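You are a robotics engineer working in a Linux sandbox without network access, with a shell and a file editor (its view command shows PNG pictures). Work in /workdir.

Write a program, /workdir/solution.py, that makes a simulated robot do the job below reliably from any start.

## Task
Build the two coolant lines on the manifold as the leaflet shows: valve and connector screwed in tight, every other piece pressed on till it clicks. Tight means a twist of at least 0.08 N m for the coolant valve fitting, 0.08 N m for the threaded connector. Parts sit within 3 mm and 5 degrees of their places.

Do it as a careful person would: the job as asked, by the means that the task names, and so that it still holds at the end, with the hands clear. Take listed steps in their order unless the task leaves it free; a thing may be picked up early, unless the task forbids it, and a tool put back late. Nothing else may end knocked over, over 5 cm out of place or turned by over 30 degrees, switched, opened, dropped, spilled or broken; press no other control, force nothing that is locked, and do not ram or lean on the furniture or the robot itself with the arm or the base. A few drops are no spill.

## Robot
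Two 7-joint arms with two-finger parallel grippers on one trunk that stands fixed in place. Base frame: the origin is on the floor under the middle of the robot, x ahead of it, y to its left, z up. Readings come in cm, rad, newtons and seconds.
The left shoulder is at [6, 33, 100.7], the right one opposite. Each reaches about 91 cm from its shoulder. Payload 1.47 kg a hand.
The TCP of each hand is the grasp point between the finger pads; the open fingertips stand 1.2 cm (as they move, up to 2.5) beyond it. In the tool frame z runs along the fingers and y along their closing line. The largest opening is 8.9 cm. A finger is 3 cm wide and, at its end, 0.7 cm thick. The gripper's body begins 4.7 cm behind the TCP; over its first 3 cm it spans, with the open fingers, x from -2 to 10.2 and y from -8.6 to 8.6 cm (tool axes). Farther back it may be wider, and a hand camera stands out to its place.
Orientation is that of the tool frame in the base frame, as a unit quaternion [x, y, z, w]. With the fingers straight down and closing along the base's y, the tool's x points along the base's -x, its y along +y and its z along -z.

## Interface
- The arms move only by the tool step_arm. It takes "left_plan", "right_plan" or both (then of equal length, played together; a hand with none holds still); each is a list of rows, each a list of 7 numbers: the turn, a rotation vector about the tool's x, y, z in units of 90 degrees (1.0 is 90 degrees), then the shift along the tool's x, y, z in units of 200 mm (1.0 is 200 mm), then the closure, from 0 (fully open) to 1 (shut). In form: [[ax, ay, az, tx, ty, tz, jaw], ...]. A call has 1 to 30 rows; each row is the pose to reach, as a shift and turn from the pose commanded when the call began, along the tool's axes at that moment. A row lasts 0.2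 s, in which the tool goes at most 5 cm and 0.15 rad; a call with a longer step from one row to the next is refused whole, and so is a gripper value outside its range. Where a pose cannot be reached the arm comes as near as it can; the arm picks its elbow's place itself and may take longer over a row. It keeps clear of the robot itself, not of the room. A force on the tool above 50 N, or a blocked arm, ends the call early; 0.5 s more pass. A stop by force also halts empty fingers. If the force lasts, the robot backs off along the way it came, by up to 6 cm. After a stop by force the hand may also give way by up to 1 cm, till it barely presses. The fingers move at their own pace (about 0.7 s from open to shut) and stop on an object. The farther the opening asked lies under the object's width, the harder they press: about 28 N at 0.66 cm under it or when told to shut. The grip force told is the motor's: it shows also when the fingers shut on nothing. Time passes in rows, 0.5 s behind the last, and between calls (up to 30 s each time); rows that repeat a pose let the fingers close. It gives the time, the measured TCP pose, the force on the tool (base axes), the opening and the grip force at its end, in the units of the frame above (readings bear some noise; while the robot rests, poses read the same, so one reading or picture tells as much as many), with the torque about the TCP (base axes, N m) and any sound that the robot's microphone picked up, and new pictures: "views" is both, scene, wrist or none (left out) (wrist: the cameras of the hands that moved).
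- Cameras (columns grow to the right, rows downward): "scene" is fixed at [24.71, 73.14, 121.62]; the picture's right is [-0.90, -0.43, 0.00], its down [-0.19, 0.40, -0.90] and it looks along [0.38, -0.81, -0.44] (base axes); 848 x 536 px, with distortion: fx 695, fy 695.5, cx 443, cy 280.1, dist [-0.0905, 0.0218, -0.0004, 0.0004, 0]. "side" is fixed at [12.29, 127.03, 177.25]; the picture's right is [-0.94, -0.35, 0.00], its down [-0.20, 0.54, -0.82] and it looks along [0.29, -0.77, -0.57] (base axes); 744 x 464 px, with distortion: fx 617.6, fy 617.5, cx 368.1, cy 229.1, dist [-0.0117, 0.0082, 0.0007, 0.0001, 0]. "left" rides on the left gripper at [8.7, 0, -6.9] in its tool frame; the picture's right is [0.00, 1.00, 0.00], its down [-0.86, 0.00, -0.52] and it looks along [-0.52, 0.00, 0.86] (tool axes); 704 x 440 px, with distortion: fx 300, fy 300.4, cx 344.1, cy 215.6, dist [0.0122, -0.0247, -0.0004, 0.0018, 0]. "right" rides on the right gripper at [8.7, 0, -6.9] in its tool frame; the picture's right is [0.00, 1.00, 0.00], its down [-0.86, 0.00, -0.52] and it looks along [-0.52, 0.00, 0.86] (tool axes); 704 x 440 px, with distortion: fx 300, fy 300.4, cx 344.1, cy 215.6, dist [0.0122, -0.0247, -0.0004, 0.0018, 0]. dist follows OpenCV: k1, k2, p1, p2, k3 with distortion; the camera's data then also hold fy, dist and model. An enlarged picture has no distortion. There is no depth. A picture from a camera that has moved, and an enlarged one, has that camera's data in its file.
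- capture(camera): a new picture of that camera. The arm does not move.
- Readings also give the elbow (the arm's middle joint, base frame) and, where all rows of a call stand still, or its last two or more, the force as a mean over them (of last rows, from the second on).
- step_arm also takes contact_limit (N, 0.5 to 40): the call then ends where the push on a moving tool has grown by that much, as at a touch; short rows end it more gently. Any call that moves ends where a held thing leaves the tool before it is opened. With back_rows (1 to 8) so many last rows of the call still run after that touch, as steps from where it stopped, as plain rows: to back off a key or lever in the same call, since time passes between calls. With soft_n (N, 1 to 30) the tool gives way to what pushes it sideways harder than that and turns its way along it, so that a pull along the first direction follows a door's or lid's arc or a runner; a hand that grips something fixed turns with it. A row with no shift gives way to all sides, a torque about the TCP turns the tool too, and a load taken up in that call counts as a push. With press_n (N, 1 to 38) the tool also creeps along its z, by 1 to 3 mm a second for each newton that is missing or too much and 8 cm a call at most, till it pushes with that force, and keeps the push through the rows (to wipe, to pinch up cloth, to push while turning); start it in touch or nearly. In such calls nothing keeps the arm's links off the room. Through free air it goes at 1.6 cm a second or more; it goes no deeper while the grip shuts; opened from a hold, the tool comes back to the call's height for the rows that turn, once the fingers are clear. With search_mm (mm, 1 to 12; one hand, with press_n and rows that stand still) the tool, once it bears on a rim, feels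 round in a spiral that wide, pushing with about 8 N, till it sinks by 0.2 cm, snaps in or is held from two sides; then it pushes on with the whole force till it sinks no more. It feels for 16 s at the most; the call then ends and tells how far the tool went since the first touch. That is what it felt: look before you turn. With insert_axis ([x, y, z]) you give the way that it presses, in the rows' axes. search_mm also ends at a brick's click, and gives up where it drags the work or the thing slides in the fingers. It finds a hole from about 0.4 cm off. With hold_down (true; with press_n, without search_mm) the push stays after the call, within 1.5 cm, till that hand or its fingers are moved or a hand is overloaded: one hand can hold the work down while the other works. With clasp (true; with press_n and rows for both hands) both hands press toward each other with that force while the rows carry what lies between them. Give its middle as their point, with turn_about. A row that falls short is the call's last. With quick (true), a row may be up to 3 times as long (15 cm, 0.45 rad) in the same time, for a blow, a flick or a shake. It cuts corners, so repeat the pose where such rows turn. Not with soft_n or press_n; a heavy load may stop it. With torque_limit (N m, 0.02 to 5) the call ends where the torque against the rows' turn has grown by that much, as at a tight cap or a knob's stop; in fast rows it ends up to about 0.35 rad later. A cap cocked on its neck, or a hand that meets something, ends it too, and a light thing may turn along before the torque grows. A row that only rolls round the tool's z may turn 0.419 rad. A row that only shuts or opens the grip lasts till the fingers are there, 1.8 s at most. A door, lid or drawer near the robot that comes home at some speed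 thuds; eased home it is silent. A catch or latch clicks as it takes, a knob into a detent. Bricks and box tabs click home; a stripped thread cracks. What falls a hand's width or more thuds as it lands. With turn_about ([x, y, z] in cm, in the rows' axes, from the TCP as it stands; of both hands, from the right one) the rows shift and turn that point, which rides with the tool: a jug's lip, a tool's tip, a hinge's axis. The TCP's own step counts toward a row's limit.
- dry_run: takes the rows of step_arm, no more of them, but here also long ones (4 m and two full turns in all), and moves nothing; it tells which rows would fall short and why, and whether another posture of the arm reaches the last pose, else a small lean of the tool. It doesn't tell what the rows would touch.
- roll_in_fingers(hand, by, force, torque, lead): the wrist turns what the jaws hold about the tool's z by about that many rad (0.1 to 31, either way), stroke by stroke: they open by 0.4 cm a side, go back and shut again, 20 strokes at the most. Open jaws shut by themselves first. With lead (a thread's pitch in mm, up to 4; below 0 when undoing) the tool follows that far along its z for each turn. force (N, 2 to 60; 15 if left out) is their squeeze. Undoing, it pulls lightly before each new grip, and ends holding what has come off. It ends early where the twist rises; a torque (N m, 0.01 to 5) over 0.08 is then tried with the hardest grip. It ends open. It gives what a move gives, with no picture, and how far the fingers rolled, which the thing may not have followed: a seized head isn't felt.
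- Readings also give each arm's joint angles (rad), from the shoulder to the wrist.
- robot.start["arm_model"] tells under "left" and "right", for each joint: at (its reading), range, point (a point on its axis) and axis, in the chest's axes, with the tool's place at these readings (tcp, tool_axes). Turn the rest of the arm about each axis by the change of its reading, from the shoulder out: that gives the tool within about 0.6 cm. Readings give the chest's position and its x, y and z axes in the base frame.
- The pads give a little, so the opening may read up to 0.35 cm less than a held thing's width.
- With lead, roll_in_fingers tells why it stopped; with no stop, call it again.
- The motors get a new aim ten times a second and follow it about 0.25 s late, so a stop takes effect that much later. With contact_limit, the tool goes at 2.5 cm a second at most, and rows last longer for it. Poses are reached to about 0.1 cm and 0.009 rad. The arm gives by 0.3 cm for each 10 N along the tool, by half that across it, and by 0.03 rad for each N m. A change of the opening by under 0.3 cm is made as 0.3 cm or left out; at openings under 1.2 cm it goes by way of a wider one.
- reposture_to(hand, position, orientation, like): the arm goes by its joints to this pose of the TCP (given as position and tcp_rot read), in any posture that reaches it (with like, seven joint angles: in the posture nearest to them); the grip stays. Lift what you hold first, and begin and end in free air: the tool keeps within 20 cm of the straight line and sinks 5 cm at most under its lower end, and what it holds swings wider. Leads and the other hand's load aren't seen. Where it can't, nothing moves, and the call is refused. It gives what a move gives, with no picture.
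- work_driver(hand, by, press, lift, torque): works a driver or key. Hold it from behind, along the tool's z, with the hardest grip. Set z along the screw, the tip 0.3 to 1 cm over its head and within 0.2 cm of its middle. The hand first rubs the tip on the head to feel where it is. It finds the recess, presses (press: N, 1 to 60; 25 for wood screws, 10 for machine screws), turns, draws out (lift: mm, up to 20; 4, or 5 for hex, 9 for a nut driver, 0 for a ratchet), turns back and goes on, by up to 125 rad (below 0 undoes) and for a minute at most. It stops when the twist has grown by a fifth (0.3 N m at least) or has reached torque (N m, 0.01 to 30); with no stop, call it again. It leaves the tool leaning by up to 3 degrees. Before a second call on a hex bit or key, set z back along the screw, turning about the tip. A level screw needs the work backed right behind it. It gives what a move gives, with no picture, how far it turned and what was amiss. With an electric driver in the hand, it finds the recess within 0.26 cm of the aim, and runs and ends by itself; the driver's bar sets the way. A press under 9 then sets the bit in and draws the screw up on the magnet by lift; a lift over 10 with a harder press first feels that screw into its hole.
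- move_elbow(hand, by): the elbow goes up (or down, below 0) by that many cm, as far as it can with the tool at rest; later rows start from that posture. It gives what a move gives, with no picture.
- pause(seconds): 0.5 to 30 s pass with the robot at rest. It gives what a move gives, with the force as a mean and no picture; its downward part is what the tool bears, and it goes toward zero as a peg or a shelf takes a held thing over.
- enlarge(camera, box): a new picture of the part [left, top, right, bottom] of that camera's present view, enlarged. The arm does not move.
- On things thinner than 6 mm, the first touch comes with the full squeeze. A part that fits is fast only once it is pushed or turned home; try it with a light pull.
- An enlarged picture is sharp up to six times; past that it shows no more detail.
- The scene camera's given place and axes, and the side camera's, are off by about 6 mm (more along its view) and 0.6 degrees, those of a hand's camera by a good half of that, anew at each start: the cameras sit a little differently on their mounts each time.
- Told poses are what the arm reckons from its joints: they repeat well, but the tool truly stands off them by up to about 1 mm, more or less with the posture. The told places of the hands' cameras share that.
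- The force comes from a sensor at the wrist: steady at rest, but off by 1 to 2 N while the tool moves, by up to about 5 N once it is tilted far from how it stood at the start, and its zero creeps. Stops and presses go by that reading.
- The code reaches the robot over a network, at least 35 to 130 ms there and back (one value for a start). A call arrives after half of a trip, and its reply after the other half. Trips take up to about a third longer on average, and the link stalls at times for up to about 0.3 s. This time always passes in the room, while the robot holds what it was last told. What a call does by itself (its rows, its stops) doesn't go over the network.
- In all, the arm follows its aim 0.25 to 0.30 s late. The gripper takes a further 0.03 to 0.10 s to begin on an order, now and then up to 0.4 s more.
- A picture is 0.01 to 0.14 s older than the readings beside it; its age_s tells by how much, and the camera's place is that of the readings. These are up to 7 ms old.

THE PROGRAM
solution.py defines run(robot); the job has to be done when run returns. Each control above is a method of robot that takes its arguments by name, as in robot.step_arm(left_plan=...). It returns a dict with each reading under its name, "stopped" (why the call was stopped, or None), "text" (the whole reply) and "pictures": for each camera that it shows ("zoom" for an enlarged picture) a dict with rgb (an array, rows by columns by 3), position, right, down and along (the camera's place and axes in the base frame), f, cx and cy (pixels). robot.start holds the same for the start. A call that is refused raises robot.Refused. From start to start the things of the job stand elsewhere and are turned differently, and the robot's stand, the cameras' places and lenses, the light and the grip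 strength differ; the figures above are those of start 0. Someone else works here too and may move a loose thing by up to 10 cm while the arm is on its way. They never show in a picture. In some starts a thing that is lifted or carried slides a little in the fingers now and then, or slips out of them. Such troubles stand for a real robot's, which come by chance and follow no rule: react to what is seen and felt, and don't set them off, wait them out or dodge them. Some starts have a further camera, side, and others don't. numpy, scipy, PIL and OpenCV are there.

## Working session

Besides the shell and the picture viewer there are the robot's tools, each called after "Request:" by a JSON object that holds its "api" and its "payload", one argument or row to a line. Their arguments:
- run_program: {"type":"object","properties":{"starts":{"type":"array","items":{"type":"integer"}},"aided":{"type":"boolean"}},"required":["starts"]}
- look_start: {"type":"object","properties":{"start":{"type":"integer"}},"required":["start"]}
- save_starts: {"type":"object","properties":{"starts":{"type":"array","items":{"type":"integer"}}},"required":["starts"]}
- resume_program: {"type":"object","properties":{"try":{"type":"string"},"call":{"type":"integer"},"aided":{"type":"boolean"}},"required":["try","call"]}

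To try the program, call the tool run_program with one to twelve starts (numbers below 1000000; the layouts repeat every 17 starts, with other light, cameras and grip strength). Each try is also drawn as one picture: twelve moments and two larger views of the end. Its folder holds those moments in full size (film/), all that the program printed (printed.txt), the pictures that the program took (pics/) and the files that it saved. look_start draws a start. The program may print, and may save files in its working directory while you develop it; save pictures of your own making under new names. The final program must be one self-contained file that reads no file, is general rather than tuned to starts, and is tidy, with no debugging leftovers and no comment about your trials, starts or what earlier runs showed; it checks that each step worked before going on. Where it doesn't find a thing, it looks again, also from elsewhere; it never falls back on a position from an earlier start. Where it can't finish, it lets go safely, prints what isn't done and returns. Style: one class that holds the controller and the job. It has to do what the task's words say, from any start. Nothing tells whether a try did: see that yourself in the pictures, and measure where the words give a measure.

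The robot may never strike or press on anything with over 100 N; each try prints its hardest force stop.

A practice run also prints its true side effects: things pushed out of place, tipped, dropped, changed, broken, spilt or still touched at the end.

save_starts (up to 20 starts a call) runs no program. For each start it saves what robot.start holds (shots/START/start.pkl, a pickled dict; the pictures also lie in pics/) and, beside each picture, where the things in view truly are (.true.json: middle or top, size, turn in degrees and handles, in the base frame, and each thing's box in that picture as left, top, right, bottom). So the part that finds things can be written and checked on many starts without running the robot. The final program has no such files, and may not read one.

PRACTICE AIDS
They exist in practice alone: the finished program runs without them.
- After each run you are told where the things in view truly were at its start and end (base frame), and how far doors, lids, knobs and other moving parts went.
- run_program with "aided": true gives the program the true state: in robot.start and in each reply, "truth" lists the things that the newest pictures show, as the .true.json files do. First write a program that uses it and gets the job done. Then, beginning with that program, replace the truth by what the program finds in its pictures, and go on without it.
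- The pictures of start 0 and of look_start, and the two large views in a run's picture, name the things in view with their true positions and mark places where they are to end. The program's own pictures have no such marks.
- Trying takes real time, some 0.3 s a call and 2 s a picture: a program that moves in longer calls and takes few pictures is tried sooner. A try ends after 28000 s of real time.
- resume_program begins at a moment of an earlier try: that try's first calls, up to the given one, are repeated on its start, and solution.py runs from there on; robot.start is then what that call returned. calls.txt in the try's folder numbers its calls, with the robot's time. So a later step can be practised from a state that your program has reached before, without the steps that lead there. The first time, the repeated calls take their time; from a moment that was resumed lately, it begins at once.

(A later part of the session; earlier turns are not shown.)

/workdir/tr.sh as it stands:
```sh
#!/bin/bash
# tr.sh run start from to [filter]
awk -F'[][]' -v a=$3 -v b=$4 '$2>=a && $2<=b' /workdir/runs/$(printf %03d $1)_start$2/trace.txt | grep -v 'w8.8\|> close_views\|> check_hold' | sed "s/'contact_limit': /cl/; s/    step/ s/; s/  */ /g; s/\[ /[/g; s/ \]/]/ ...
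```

```bash
cd /workdir && ./tr.sh 24 2 115 600 | grep -v '{cl8}.*aim' | sed 's/aim-p.*//' | head -120
```

```text
[115] s l p[0.03 3.58 12.88] F[0.3 -0.2 -0.4] w2.77 g0.1 
[118] s l p[-0.09 3.57 9.86] F[-2.6 -1.1 0.8] w1.49 g28.7 
[119] s l p[0.06 3.52 9.87] F[1.2 -3.2 -0.1] w1.49 g27.7 
[120] s l p[0. 3.61 9.88] F[0.1 -0.8 -0.2] w2.57 g0.1 
[121] s l p[0. 3.61 9.87] F[0.3 -0.2 -0.2] w2.57 g0.0 
[122] s l p[-0.07 3.56 9.84] F[-2.5 -1.1 0.2] w1.49 g27.7 
[123] roll l p[-0.01 3.46 9.44] F[-0.1 -0.4 -0.3] w2.24 g0.2 fingers rolled: 18.151 strokes: 7 
[124] roll l p[0.09 3.49 9.49] F[0. -0.3 -0.2] w2.24 g0.0 fingers rolled: 0.541 strokes: 2 stopped: the twist at the wrist rose to the torque asked for 
[125] s l p[0.09 3.49 9.49] F[-0.1 -0.1 -0.2] w2.97 g0.1 
[126] > examine valve
[133] < examine valve {'score': 0.552, 'aside': 0.014, 'high': 0.1, 'tilt': 0.004, 'twist': 1.232} cpu0.7
[133] > carry_out connector
[133] > take connector
[133] fitting_pinch None
[133] > relocate connector
[133] > handy_places connector
[133] < handy_places connector [(array([-0. , 22.2, 1.]), np.float64(0.0)), (array([-0. , 22.2, 1.]), np.float64(3.1)), (array([-0. , 22.2, 1.]), np.float64(1.6)), (array([-0. , 22.2, 1.]), np.float64
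[133] > take connector
[133] moving_pinch left merit2.00 val2.15 w3.60 d0.71 z[-0.01 0.02 -1.] axis[0. -1. 0.] foot[0.65 1.8 1.7]
[139] moving_pinch left merit2.12 val2.27 w3.60 d0.58 z[-0.32 -0.13 -0.94] axis[0. -1. -0.] foot[0.92 1.8 1.73]
[143] s l p[-6.17 -4.18 8.44] F[0.3 -0.3 -0.1] w4.75 g0.1 
[145] s l {cl3} p[-6.16 -4.15 2.95] F[0.3 -0.4 -0.1] w4.75 g0.0 
[146] s l p[-6.17 -4.15 2.94] F[0.3 -0.3 -0.4] w3.6 g28.0 
[149] < check_hold axis[0. -1. 0.01] x[-0.94 -0. 0.34] foot[0.92 1.79 1.72] cpu0.0
[149] > lay_down 
[153] s l {cl2.5} p[-0. 23.15 3.87] F[0.4 0. 0.5] w3.6 g27.7 stopped in row 10 (left hand): TOUCH 
[154] s l p[-0. 23.15 3.87] F[-0.1 -0.2 0.1] w4.49 g0.1 
[155] > take connector
[155] fitting_pinch left merit2.67 val3.36 w2.07 d0.67 z[-0.17 -0. -0.98] axis[0.98 0. -0.18] foot[-2.45 0. 2.13]
[160] fitting_pinch left merit2.29 val2.95 w1.99 d0.52 z[-0.17 -0. -0.98] axis[0.99 0. -0.17] foot[-2.42 0. 2.28]
[163] s l p[1.06 22. 9.35] F[0.2 -0.5 -0.3] w3.17 g0.0 
[165] s l {cl3} p[1.06 21.99 3.78] F[0.1 -0.4 -0.2] w3.17 g0.0 
[166] s l p[1.07 21.99 3.82] F[0.3 -0.4 0.7] w2.21 g27.9 
[169] < check_hold axis[0.99 -0.02 -0.16] x[0.05 -0.91 0.42] foot[-2.4 0.02 2.31] cpu0.1
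[169] > set_on connector
[176] < check_hold axis[0.99 -0.04 -0.16] x[0.03 -0.91 0.42] foot[-2.43 0.04 2.27] cpu0.1
[179] s l {cl4} p[-1.73 -3.01 6.37] F[-0.1 0.4 1.4] w2.21 g27.4 stopped in row 13 (left hand): TOUCH 
[180] s l {'press_n': 8, 'search_mm': 4} p[-1.72 -3. 5.81] F[-1.8 1.9 8.7] w2.21 g27.7 the left tool went since the first touch: [0.05, 0.16, -0.09] 
[181] s l p[-1.72 -3. 5.81] F[-0.2 0.5 0.6] w3.04 g0.0 
[182] > examine connector
[189] < examine connector {'score': 0.428, 'aside': 0.207, 'high': 0.517, 'tilt': 0.074, 'twist': -0.818} cpu0.6
[189] > screw_in connector
[191] s l p[-0. -3.59 11.03] F[0.2 0. -0.1] w2.77 g0.0 
[194] s l p[-0.07 -3.67 8.03] F[-2.1 -1. 0.3] w1.49 g27.6 
[195] roll l p[0.02 -3.76 7.55] F[0.1 -0.2 -0.1] w2.24 g0.0 fingers rolled: 18.326 strokes: 7 
[196] roll l p[0.02 -3.74 7.51] F[0.2 -0.3 0.3] w2.24 g0.1 fingers rolled: 0.471 strokes: 2 stopped: the twist at the wrist rose to the torque asked for 
[197] s l p[0.02 -3.75 7.51] F[0.4 -0.5 0.] w3.04 g0.0 
[198] > examine connector
[204] < examine connector {'score': 0.569, 'aside': 0.163, 'high': 0.102, 'tilt': 0.054, 'twist': -0.488} cpu0.3
[204] > carry_out short hose
[204] > take short hose
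[204] fitting_pinch right merit3.16 val3.62 w2.00 d0.72 z[0.13 -0.12 -0.98] axis[0.99 0. -0.17] foot[-1.41 -0. 2.09]
[211] fitting_pinch right merit3.16 val3.83 w2.00 d0.76 z[0.13 -0.12 -0.98] axis[0.98 -0. -0.17] foot[-1.42 0. 2.06]
[215] s r p[0.74 -10.12 8.32] F[0.3 0.1 0.1] w3.17 g0.1 
[217] s r {cl3} p[0.77 -10.09 2.86] F[0. 0.3 0.3] w3.17 g0.1 
[218] s r p[0.77 -10.09 2.87] F[0.1 -0. 0.4] w2.01 g27.8 
[221] < check_hold axis[0.98 0.01 -0.21] x[0.01 -1. 0.] foot[-1.28 -0.01 2.34] cpu0.1
[221] > set_on short hose
[225] < check_hold axis[0.98 0.02 -0.22] x[0.02 -1. 0.] foot[-1.27 -0.03 2.38] cpu0.1
[225] !! Setback: the short hose has slid in the fingers.
[230] !! Not done: short hose, branch, round nozzle, round nozzle, long hose, flat nozzle
```

```bash
cd /workdir && ls && wc -l src/*.py && cat mk.sh tr.sh ed.py
```

```text
an.py
benches.pkl
c1.py
dbg.py
dev.py
e1.py
e2.py
e3.py
e4.py
e5.py
e6.py
ed.py
kin0.py
kin1.py
mk.sh
mont.py
pics
rect.py
runs
shots
solution.py
src
src_old
start0
t1.py
t10.py
t11.py
t2.py
t3.py
t4.py
t5.py
t6.py
t7.py
t8.py
t9.py
tr.py
tr.sh
v
xlib.py
  204 src/a_core.py
  175 src/b_view.py
   81 src/c_parts.py
  236 src/d_fit.py
  169 src/e_map.py
  119 src/f_grasp.py
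  734 src/g_class.py
 1718 total
#!/bin/bash
cd /workdir; if [ "$1" = final ]; then cat src/*.py > solution.py; else (cat src/*.py dbg.py; echo "${1}") > solution.py; fi; python -c "import ast;ast.parse(open('solution.py').read())"
#!/bin/bash
# tr.sh run start from to [filter]
awk -F'[][]' -v a=$3 -v b=$4 '$2>=a && $2<=b' /workdir/runs/$(printf %03d $1)_start$2/trace.txt | grep -v 'w8.8\|> close_views\|> check_hold' | sed "s/'contact_limit': /cl/; s/    step/ s/; s/  */ /g; s/\[ /[/g; s/ \]/]/g" | grep -E "${5:-.}" | cut -c1-${6:-200}
def sub(f,a,b):
    import glob
    f=glob.glob(f'/workdir/src/{f}*.py')[0]; s=open(f).read(); assert s.count(a)==1,(f,s.count(a),a); open(f,'w').write(s.replace(a,b))
def between(f,a,b,new):
    import glob
    f=glob.glob(f'/workdir/src/{f}*.py')[0]; s=open(f).read(); i=s.index(a); j=s.index(b,i); open(f,'w').write(s[:i]+new+s[j:])
```

```bash
cd /workdir && cat src/a_core.py src/b_view.py src/c_parts.py
```

```text
"""Builds the two coolant lines on the manifold.

Lengths are in cm and poses are 4 x 4 matrices. Once the manifold is found, things are placed in the bench frame:
its origin is on the bench top under the manifold's middle, x points to the inlet (the back), y to the valve's port.
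A part's frame has its origin in the middle of its foot, z toward its top and x along its wide side.
"""
from functools import lru_cache
from itertools import product
from types import SimpleNamespace

import cv2
import numpy as np
from scipy.optimize import least_squares
from scipy.spatial import ConvexHull
from scipy.spatial.transform import Rotation

X, Y, Z = np.eye(3)
HANDS = ("left", "right")


class Record(SimpleNamespace):
    """Named values that belong together; a record equals only itself."""
    __eq__, __ne__, __hash__ = object.__eq__, object.__ne__, object.__hash__


# ---------------------------------------------------------------- geometry

def unit(v):
    v = np.asarray(v, float)
    return v / np.maximum(np.linalg.norm(v, axis=-1, keepdims=True), 1e-9)


def length(v):
    return np.linalg.norm(v, axis=-1)


def rot_y(angle):
    c, s, o = np.cos(angle), np.sin(angle), np.zeros_like(angle, float)
    return np.stack([c, o, s, o, o + 1, o, -s, o, c], -1).reshape(np.shape(angle) + (3, 3))


def rot_z(angle):
    c, s, o = np.cos(angle), np.sin(angle), np.zeros_like(angle, float)
    return np.stack([c, -s, o, s, c, o, o, o, o + 1], -1).reshape(np.shape(angle) + (3, 3))


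def rot(vector):
    return Rotation.from_rotvec(vector).as_matrix()


def rot_vector(matrix):
    return Rotation.from_matrix(matrix).as_rotvec()


def pose(turn=np.eye(3), place=(0, 0, 0)):
    turn, place = np.asarray(turn, float), np.asarray(place, float)
    out = np.zeros(np.broadcast_shapes(turn.shape[:-2], place.shape[:-1]) + (4, 4))
    out[..., :3, :3], out[..., :3, 3], out[..., 3, 3] = turn, place, 1
    return out


def shifted(frame, shift):
    return pose(frame[..., :3, :3], frame[..., :3, 3] + shift)


def turned(frame, turn, pivot):
    return pose(turn @ frame[:3, :3], pivot + turn @ (frame[:3, 3] - pivot))


def inverse(frame):
    return np.linalg.inv(frame)


def carry(frame, points):
    """Points given in a frame (or in each of a stack of frames), in the frame's parent."""
    points = np.asarray(points, float)
    origin = frame[..., :3, 3] if points.ndim == 1 else frame[..., None, :3, 3]
    return points @ np.swapaxes(frame[..., :3, :3], -1, -2) + origin


def angle_between(a, b):
    return np.arccos(np.clip((unit(a) * unit(b)).sum(-1), -1, 1))


def box_points(low, high, step):
    """Points on the faces of a box."""
    ticks = [np.linspace(a, b, int(np.ceil((b - a) / step)) + 1) for a, b in zip(low, high)]
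    grid = np.stack(np.meshgrid(*ticks), -1).reshape(-1, 3)
    return grid[(np.isclose(grid, low) | np.isclose(grid, high)).any(1)]


# ---------------------------------------------------------------- the arms and hands

WIDEST = 8.9
PAD_HALF, PAD_LENGTH, PAD_THICK = 1.5, 4.0, 0.7
CAMERA = pose(np.array([[0, 1, 0], [-0.856, 0, -0.517], [-0.517, 0, 0.856]]).T, (8.7, 0, -6.9))
TOOL_DOWN = np.diag([1.0, -1.0, -1.0])
ARM_RADIUS = 6.5
PLATFORM_FRONT, PLATFORM_TOP = 22.0, 75.0


def fingertip(opening):
    """How far the fingertips stand beyond the TCP."""
    return float(np.interp(opening, [0, 3.2, 4.4, 5.5, 7.2, 8.9], [2.45, 2.45, 2.33, 2.15, 1.77, 1.2]))


@lru_cache(maxsize=None)
def hand_points(opening):
    """Points on the fingers and on the rest of the hand, in the tool frame."""
    side, tip = opening / 2, fingertip(opening)
    finger = np.vstack([box_points((-PAD_HALF, side, tip - PAD_LENGTH), (PAD_HALF, side + PAD_THICK, tip), 0.5),
                        box_points((-0.9, side + 0.9, tip - PAD_LENGTH), (0.9, side + 1.25, tip - 0.9), 0.6)])
    joints = [(side + 0.3, -4.7), (side + 0.3, tip - 4.5), (side + 1.5, tip - 4.4), (side + 4.8, tip - 6.8),
              (side + 4.4, tip - 9)]
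    link = np.array([(x, y, z) for a, b in zip(joints, joints[1:]) for y, z in np.linspace(a, b, 4)
                     for x in (-1.2, 0, 1.2)])
    body = np.vstack([link, link * [1, -1, 1], box_points((-2.4, -5.2, -8), (2.4, 5.2, -4.7), 1.7),
                      box_points((-3.7, -5.2, -15), (3.7, 5.2, -9), 2.1), box_points((-5.8, -2, -12), (-3, 2, -8.2), 2),
                      box_points((7.2, -1.6, -10.1), (11, 1.6, -6.3), 1.9), np.linspace((4, 0, -12), (7, 0, -9.5), 3)])
    return np.vstack([finger, finger * [1, -1, 1]]), body


def arm_geometry(start, hand):
    """The arm's links, found by turning the told joints back to zero."""
    model, chest = start["arm_model"][hand], pose(np.array(start["chest axes"]).T, start["chest position"])
    frame, points, axes = chest, [], []
    for reading, point, axis in zip(model["at"], np.array(model["point"]), unit(model["axis"])):
        points.append(carry(frame, point))
        axes.append(frame[:3, :3] @ axis)
        frame = frame @ turned(pose(), rot(-reading * axis), point)
    tool = frame @ pose(np.array(model["tool_axes"]).T, model["tcp"])
    upper, fore = (points[3] - points[0]) * [1, 0, 1], (points[5] - points[3]) * [1, 0, 1]
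    return Record(shoulder=points[0], upper=upper, fore=fore, last=(tool[:3, 3] - points[5]) * [1, 0, 1],
                  sign=np.sign([axis[2 - i % 2] for i, axis in enumerate(axes)]), tool=np.round(tool[:3, :3]),
                  straight=np.arctan2(upper[0], upper[2]) - np.arctan2(fore[0], fore[2]),
                  limits=np.array(model["range"]).T)


def forward(arm, joints):
    """The tool's pose and the centres of balls that cover the arm (the elbow first), for each set of joints."""
    q = np.moveaxis(np.asarray(joints, float) * arm.sign, -1, 0)
    upper = rot_z(q[0]) @ rot_y(q[1]) @ rot_z(q[2])
    fore = upper @ rot_y(q[3])
    last = fore @ rot_z(q[4]) @ rot_y(q[5])
    elbow = arm.shoulder + upper @ arm.upper
    wrist = elbow + fore @ arm.fore
    balls = [elbow] + [elbow + fore @ (arm.fore * [1, 1, share]) for share in (0.2, 0.45, 0.7, 0.85, 1)]
    balls += [wrist + last @ (arm.last * [1, 1, share]) for share in (0, 0.25)]
    return pose(last @ rot_z(q[6]) @ arm.tool, wrist + last @ arm.last), np.stack(balls, -2)


def postures(arm, tool):
    """Joint sets that put the tool at a pose, in closed form for a range of angles of the last joint."""
    q7 = np.linspace(-2.9, 2.9, 117)
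    last = tool[:3, :3] @ arm.tool.T @ rot_z(-q7)
    span = tool[:3, 3] - last @ arm.last - arm.shoulder
    a, b = length(arm.upper), length(arm.fore)
    cosine = (length(span) ** 2 - a * a - b * b) / (2 * a * b)
    q4 = arm.straight + np.arccos(np.clip(cosine, -1, 1))
    folded = arm.upper + rot_y(q4) @ arm.fore
    slant, span = np.arctan2(folded[:, 0], folded[:, 2]), unit(span)
    along = (last[:, :, 1] * span).sum(1)
    across = unit(last[:, :, 1] - along[:, None] * span)
    swivel = -along / np.tan(q4 - slant) / np.sqrt(np.maximum(1 - along ** 2, 1e-9))
    ok = (abs(cosine) < 0.96) & (abs(swivel) < 1)
    q7, last, q4, slant, span, across, swivel = (v[ok] for v in (q7, last, q4, slant, span, across, swivel[:, None]))
    found = []
    for side, flip in product((1, -1), (1, -1)):
        normal = swivel * across + side * np.sqrt(1 - swivel ** 2) * np.cross(span, across)
        upper = np.stack([normal, np.cross(span, normal), span], -1) @ rot_y(-slant)
        wrist = np.swapaxes(upper @ rot_y(q4), 1, 2) @ last
        found.append(np.stack([np.arctan2(flip * upper[:, 1, 2], flip * upper[:, 0, 2]),
                               flip * np.arccos(np.clip(upper[:, 2, 2], -1, 1)),
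                               np.arctan2(flip * upper[:, 2, 1], -flip * upper[:, 2, 0]), q4,
                               np.arctan2(-wrist[:, 0, 1], wrist[:, 1, 1]),
                               np.arctan2(-wrist[:, 2, 0], wrist[:, 2, 2]), q7], -1))
    joints = np.concatenate(found) * arm.sign
    return joints[((joints > arm.limits[0] + 0.14) & (joints < arm.limits[1] - 0.14)).all(1)]


def strain(arm, joints):
    """How awkward postures are: twisted, near a joint's end or stretched out."""
    room = np.minimum(joints - arm.limits[0], arm.limits[1] - joints)
    bend = joints[..., 3] * arm.sign[3] - arm.straight
    return (5 * (np.maximum(0, 0.6 - room) ** 2).sum(-1) + 8 * np.maximum(0, 0.75 - bend) ** 2
            + joints ** 2 @ [0, 0, 0.5, 0, 0.3, 0, 0.04])


def steer(arm, joints, tools):
    """Joint sets near the given ones that come as near to the tool poses as they can."""
    joints = np.array(joints, float)
    for _ in range(8):
        now = forward(arm, joints[:, None] + np.vstack([np.zeros(7), 1e-4 * np.eye(7)]))[0]
        turn = tools[:, None, :3, :3] @ np.swapaxes(now[..., :3, :3], -1, -2)
        miss = np.concatenate([(tools[:, None, :3, 3] - now[..., :3, 3]) / 15,
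                               rot_vector(turn.reshape(-1, 3, 3)).reshape(-1, 8, 3)], -1)
        slope = (miss[:, :1] - miss[:, 1:]) / 1e-4
        step = (slope @ np.linalg.solve(np.swapaxes(slope, 1, 2) @ slope + 0.01 * np.eye(6), miss[:, 0, :, None]))[..., 0]
        joints += step * np.minimum(1, 0.25 / (abs(step).max(1, keepdims=True) + 1e-9))
        joints = np.clip(joints, arm.limits[0] + 0.1, arm.limits[1] - 0.1)
        joints[:, 3] = arm.sign[3] * np.maximum(joints[:, 3] * arm.sign[3], arm.straight + 0.25)
    return joints


# ---------------------------------------------------------------- pictures

def white_of(rgb):
    """The camera's colour cast and brightness, from the grey of floor and walls and the green of the bench."""
    pixels = cv2.GaussianBlur(rgb.astype(np.float32), (0, 0), 1.5)[::4, ::4].reshape(-1, 3)
    pixels, white = pixels[pixels.mean(1) > 50], np.ones(3)
    for tolerance in (0.25, 0.12, 0.06, 0.06):
        seen = pixels / white
        grey = pixels[np.ptp(seen, axis=1) < tolerance * seen.mean(1)]
        white = np.median(grey / grey.mean(1, keepdims=True), 0) if len(grey) else white
    seen = pixels / white
    bench = seen[is_bench(seen), 1]
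    return white * np.median(bench if len(bench) else seen[:, 1]) / 100


def is_bench(rgb):
    r, g, b = np.moveaxis(rgb, -1, 0)
    return (g > 1.075 * r) & (g > 1.055 * b) & (g < 1.4 * r)


def is_teal(rgb):
    r, g, b = np.moveaxis(rgb, -1, 0)
    return (b > 1.2 * r) & (g > 1.1 * r) & (b > g) & (b < 1.35 * g)


def is_grey(rgb, darkest, lightest):
    light = rgb.mean(-1)
    return (np.ptp(rgb, axis=-1) < 0.1 * light + 3) & (light > darkest) & (light < lightest) & ~is_bench(rgb)


def project(view, points):
    seen = carry(view.to_camera, points)
    return view.centre + view.focal * seen[..., :2] / np.maximum(seen[..., 2:], 0.5)


def rays(view, pixels):
    """The directions in which pixels look, with a depth of one."""
    flat = (np.asarray(pixels, float) - view.centre) / view.focal
    return np.concatenate([flat, np.ones_like(flat[..., :1])], -1) @ view.to_camera[:3, :3]


def on_level(view, pixels, height):
    ray = rays(view, pixels)
    return view.eye + ray * (height - view.eye[2]) / np.minimum(ray[..., 2:], -1e-3)


def sample(view, image, points):
    """An image's values where a grid of points appears in it; zero outside."""
    at = project(view, points).astype(np.float32)
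    return cv2.remap(np.asarray(image, np.float32), at[..., 0], at[..., 1], cv2.INTER_LINEAR)


def mounted(view, mount):
    """Sets a view's camera from its told pose and the mount's error: a turn, a shift and a zoom."""
    camera = view.told @ pose(rot(mount[:3]), mount[3:6])
    view.eye, view.to_camera, view.focal = camera[:3, 3], inverse(camera), view.told_focal * (1 + mount[6])
    return view


def make_view(picture, white, mount, opening, bench):
    rgb, focal, centre = picture["rgb"], picture["f"], np.array([picture["cx"], picture["cy"]])
    if "dist" in picture:
        lens = np.array([[focal, 0, centre[0]], [0, focal, centre[1]], [0, 0, 1]])
        rgb = cv2.undistort(rgb, lens, np.array(picture["dist"], float))
    axes = rot(rot_vector(np.array([picture["right"], picture["down"], picture["along"]]).T))
    view = mounted(Record(rgb=(rgb / white).astype(np.float32), told=inverse(bench) @ pose(axes, picture["position"]),
                          told_focal=focal, centre=centre, paints={}), mount)
    view.soft = cv2.GaussianBlur(view.rgb, (0, 0), 0.9)
    hidden = np.zeros(rgb.shape[:2], np.uint8)
    side, tip = opening / 2, fingertip(opening)
    for sign in (1, -1):
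        for low, high in (((-1.8, side - 0.25, tip - 4.5), (1.8, side + 1.5, tip + 0.3)),
                          ((-1.8, side - 0.25, -5), (1.8, side + 3.5, tip - 3.7))):
            corners = carry(view.told @ inverse(CAMERA), np.array(list(product(*zip(low, high)))) * [1, sign, 1])
            cv2.fillConvexPoly(hidden, cv2.convexHull(project(view, corners).astype(np.int32)), 1)
    view.open = hidden == 0
    return view


# ---------------------------------------------------------------- the manifold

BASE_HALF, BASE_TOP = (3.5, 7.0), 1.2
BLOCK_HALF, BLOCK_TOP = (1.7, 5.5), 3.6
INLET_REACH = 3.9
PORTS, PORT_RADIUS = np.array([(0, 3.6, BLOCK_TOP), (0, -3.6, BLOCK_TOP)]), 0.68
SCREWS = np.array([(x, y, 1.25) for x in (-2.7, 2.7) for y in (-6.1, 6.1)])


def find_manifold(views, near=None):
    """The bench frame that best shows a steel block on a teal base on the green bench, and how well it does.

    With a frame given as near, that one is only made more exact.
    """
    def outline(half, height):
        points = box_points((-half[0], -half[1], -9), (half[0], half[1], 9), 1.5)
        return points[points[:, 2] == 0] + height * Z

    marks = [box_points((-1.3, -5.1, BLOCK_TOP), (1.3, 5.1, BLOCK_TOP), 1.5), outline((3.0, 6.6), BASE_TOP),
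             outline((4.4, 7.9), 0)]
    maps = [[cv2.GaussianBlur((mask & view.open).astype(np.float32), (0, 0), 1)
             for mask in (is_grey(view.soft, 85, 300), is_teal(view.soft), is_bench(view.soft))] for view in views]

    def best_of(frames):
        score = 1.0
        for i, points in enumerate(marks):
            points = carry(frames, points)
            score = score * (sum(sample(view, images[i], points).mean(1) for view, images in zip(views, maps))
                             / (sum(sample(view, view.open, points).mean(1) for view in views) + 0.3)) ** (1 / 3)
        return score.max(), frames[score.argmax()]

    found = [] if near is None else [best_of(near[None])]
    for view, (steel, teal, _) in zip(views, maps if near is None else ()):
        spots = np.argwhere((steel[::3, ::3] > 0.8) & (cv2.blur(teal, (41, 41))[::3, ::3] > 0.12))[:, ::-1] * 3
        spots = spots[::len(spots) // 200 + 1]
        for height in np.arange(61, 90, 4.0) if len(spots) else ():
            places = on_level(view, spots, height + BLOCK_TOP) - BLOCK_TOP * Z
            headings = np.arctan2(places[:, 1], places[:, 0]) + np.radians(np.arange(-80, 81, 10))[:, None]
            found.append(best_of(pose(rot_z(headings), places).reshape(-1, 4, 4)))
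    if not found:
        return None, 0.0
    score, best = max(found, key=lambda entry: entry[0])
    steps = np.array(list(product(range(-2, 3), range(-2, 3), range(-2, 3), (-1, 0, 1))))
    for size in (1.6, 0.8, 0.4, 0.2):
        score, best = best_of(pose(rot_z(0.07 * size * steps[:, 3]) @ best[:3, :3], best[:3, 3] + size * steps[:, :3]))
    return best, score


def find_marks(view, bench, reach):
    """The manifold's screws and ports in a view, as pairs of a bench-frame point and a pixel."""
    step = 0.035
    ticks = step * np.arange(-int((reach + 0.9) / step), int((reach + 0.9) / step) + 1)
    patch = np.stack(np.meshgrid(ticks, ticks, [0.0]), -1)[:, :, 0]
    radius = np.hypot(*np.meshgrid(*[step * np.arange(-24, 25)] * 2))
    screw = np.interp(radius, [0.19, 0.25, 0.42, 0.48], [-0.5, 1, 1, 0])[7:-7, 7:-7].astype(np.float32)
    rim = np.exp(-((radius - PORT_RADIUS) / 0.05) ** 2).astype(np.float32)
    marks = []
    for point in np.vstack([SCREWS, PORTS]):
        grid = carry(bench, point + patch)
        image = sample(view, view.rgb.mean(-1), grid)
        if point[2] == BLOCK_TOP:
            image = cv2.GaussianBlur(image, (0, 0), 0.8)
            image = np.minimum(np.hypot(*np.gradient(image)), 4).astype(np.float32)
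        template = rim if point[2] == BLOCK_TOP else screw
        match = cv2.matchTemplate(image, template, cv2.TM_CCOEFF_NORMED)
        _, best, _, (column, row) = cv2.minMaxLoc(match)
        place = grid[row + len(template) // 2, column + len(template) // 2]
        if best > (0.4 if point[2] == BLOCK_TOP else 0.72) and sample(view, view.open, place[None, None])[0, 0] > 0.9:
            marks.append((point, project(view, place)))
    return marks


def calibrate(views, bench):
    """The bench frame and the error of the camera's mount that agree with all views, and how many marks do."""
    def unpack(values):
        return bench @ pose(rot_z(values[3]), values[:3]), values[4:]

    def misses(values, marks):
        frame, mount = unpack(values)
        out = []
        for view, seen in zip(views, marks):
            mounted(view, mount)
            for point, pixel in seen:
                point = carry(frame, point)
                out.append((project(view, point) - pixel) * length(point - view.eye) / view.focal)
        return np.concatenate([*out, mount * [3, 3, 3, 0.1, 0.1, 0.1, 5]])

    values = np.zeros(11)
    for reach in (1.4, 0.4):
        marks = [find_marks(view, unpack(values)[0], reach) for view in views]
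        for scale in (0.3, 0.05):
            values = least_squares(misses, values, args=(marks,), loss="cauchy", f_scale=scale, x_scale="jac").x
        left = length(misses(values, marks)[:-7].reshape(-1, 2))
    return *unpack(values), int((left < 0.12).sum())


# ---------------------------------------------------------------- the parts

def lathe(profile, sides=28, at=0.0):
    angles = np.arange(sides) * 2 * np.pi / sides
    return np.array([(at + r * np.cos(a), r * np.sin(a), z) for z, r in profile for a in angles])


def ball(top, at=0.0):
    return lathe([(top - 0.6 + 0.75 * np.sin(a), 0.75 * np.cos(a)) for a in np.linspace(-0.927, 0.927, 9)], 20, at)


def tube(begin, end):
    knob = lathe([(0.56 * np.sin(a), 0.56 * np.cos(a)) for a in np.linspace(-1.2, 1.2, 5)], 12)[:, [0, 2, 1]]
    return np.vstack([knob + (begin[0], 0, begin[1]), knob + (end[0], 0, end[1])])


def hose(beads):
    return [piece + 1.7 * i * Z for i in range(beads) for piece in (lathe([(0, 1), (0.82, 1), (1.58, 0.46)]), ball(2.6))]


def skin_of(piece):
    """Points a finger's margin apart all over a convex piece."""
    corners = piece[ConvexHull(piece).simplices]
    shares = np.array([(i, j, 12 - i - j) for i in range(13) for j in range(13 - i)]) / 12
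    points = (shares @ corners).reshape(-1, 3)
    return points[np.unique(np.round(points / 0.14), axis=0, return_index=True)[1]]


def make_shape(name, colour, pieces, waist, lie=90, wide=False, extra=(), nips=()):
    """A part as convex pieces.

    The waist lists the heights at which it is widest, where pads hold it for fitting. Nips are lesser places to
    take it by, as a point and a width along x. Lie is how far it is tipped when it lies on its side.
    """
    points = np.vstack(pieces)
    ends, height = np.cumsum([len(piece) for piece in pieces]), points[:, 2].max()
    return Record(name=name, colour=colour, points=points, pieces=list(zip([0, *ends], ends)), height=height,
                  middle=height / 2 * Z, radius=length(points - height / 2 * Z).max(), waist=np.outer(waist, Z),
                  wide=wide, lie=np.radians(lie), nips=nips, skin=np.vstack([skin_of(piece) for piece in [*pieces, *extra]]))


THREAD = [lathe([(0, 0.61), (0.9, 0.61)]), lathe([(0.9, 1.1), (2.1, 1.1)], 6)]
HANDLE = box_points((-0.35, -2.1, 2.25), (0.35, -1.45, 3.9), 0.35)
MOUTH = [lathe([(3.08, 0.3), (3.6, 0.26)], 12, at) for at in (-1.42, 1.42)]
FORK = [piece for s in (1, -1)
        for piece in (tube((0, 1.54), (1.88 * s, 2.28)), tube((2 * s, 2.47), (2 * s, 3.3)), ball(4.5, 2 * s))]
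BEAD_WAISTS = (1.7 * np.arange(4)[:, None] + [0.1, 0.4, 0.7]).ravel()
VALVE = make_shape("valve", "orange", THREAD + [lathe([(2.1, 0.92), (2.38, 1.1), (3.67, 1.1), (4.24, 0.59)]), ball(5.4)],
                   (2.5, 2.8, 3.1, 3.4, 3.65), extra=[HANDLE], nips=[((0, 0, 1.5), 2.2)])
CONNECTOR = make_shape("connector", "orange", THREAD + [lathe([(2.1, 0.59), (2.6, 0.59)]), ball(3.6)],
                       (1.0, 1.25, 1.5, 1.75, 2.0), nips=[((0, 0, 3.0), 1.5)])
SHORT_HOSE = make_shape("short hose", "blue", hose(2), BEAD_WAISTS[:6], nips=[((0, 0, 3.7), 1.5)])
LONG_HOSE = make_shape("long hose", "blue", hose(4), BEAD_WAISTS)
BRANCH = make_shape("branch", "orange", [lathe([(0, 1), (0.9, 1), (1.5, 0.62)])] + FORK, (3.9,), 95, True,
                    nips=[((0, 0, 0.45), 2.0), ((2, 0, 3.9), 1.5), ((-2, 0, 3.9), 1.5)])
ROUND_NOZZLE = make_shape("round nozzle", "orange", [lathe([(0, 1), (0.8, 1), (3.2, 0.36)])], (0.1, 0.3, 0.5, 0.7), 106)
FLAT_NOZZLE = make_shape("flat nozzle", "orange",
                         [lathe([(0, 1.02), (0.86, 0.99)]), np.vstack([lathe([(0.86, 0.93)]), *MOUTH])],
                         (3.1, 3.3, 3.5), 105, True, nips=[((0, 0, 0.4), 2.05)])

SOCKET_DEPTH, THREAD_DEPTH, LEAD_IN, SEATED = 0.9, 0.9, 0.5, 0.15
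THREAD_PITCH_MM = 1.4


def leaflet_steps():
    """The parts in the leaflet's order, each with its finished pose and the step whose part carries it."""
    steps = []
    for shape, under, offset in ((VALVE, None, PORTS[0]), (CONNECTOR, None, PORTS[1]), (SHORT_HOSE, 1, 0 * Y),
                                 (BRANCH, 2, 0 * Y), (ROUND_NOZZLE, 3, -2 * Y), (ROUND_NOZZLE, 3, 2 * Y),
                                 (LONG_HOSE, 0, 0 * Y), (FLAT_NOZZLE, 6, 0 * Y)):
        below = None if under is None else steps[under]
        foot = offset + (below.frame[:3, 3] + (below.shape.height - SOCKET_DEPTH) * Z if below else -THREAD_DEPTH * Z)
        steps.append(Record(shape=shape, frame=pose(rot_z(-np.pi / 2), foot), below=below, part=None, done=False))
    return steps


def lying(shape, heading):
    """The turn of a part that lies on its side with its top toward a heading."""
    return rot_z(heading + np.pi / 2) @ rot(shape.lie * X)
```

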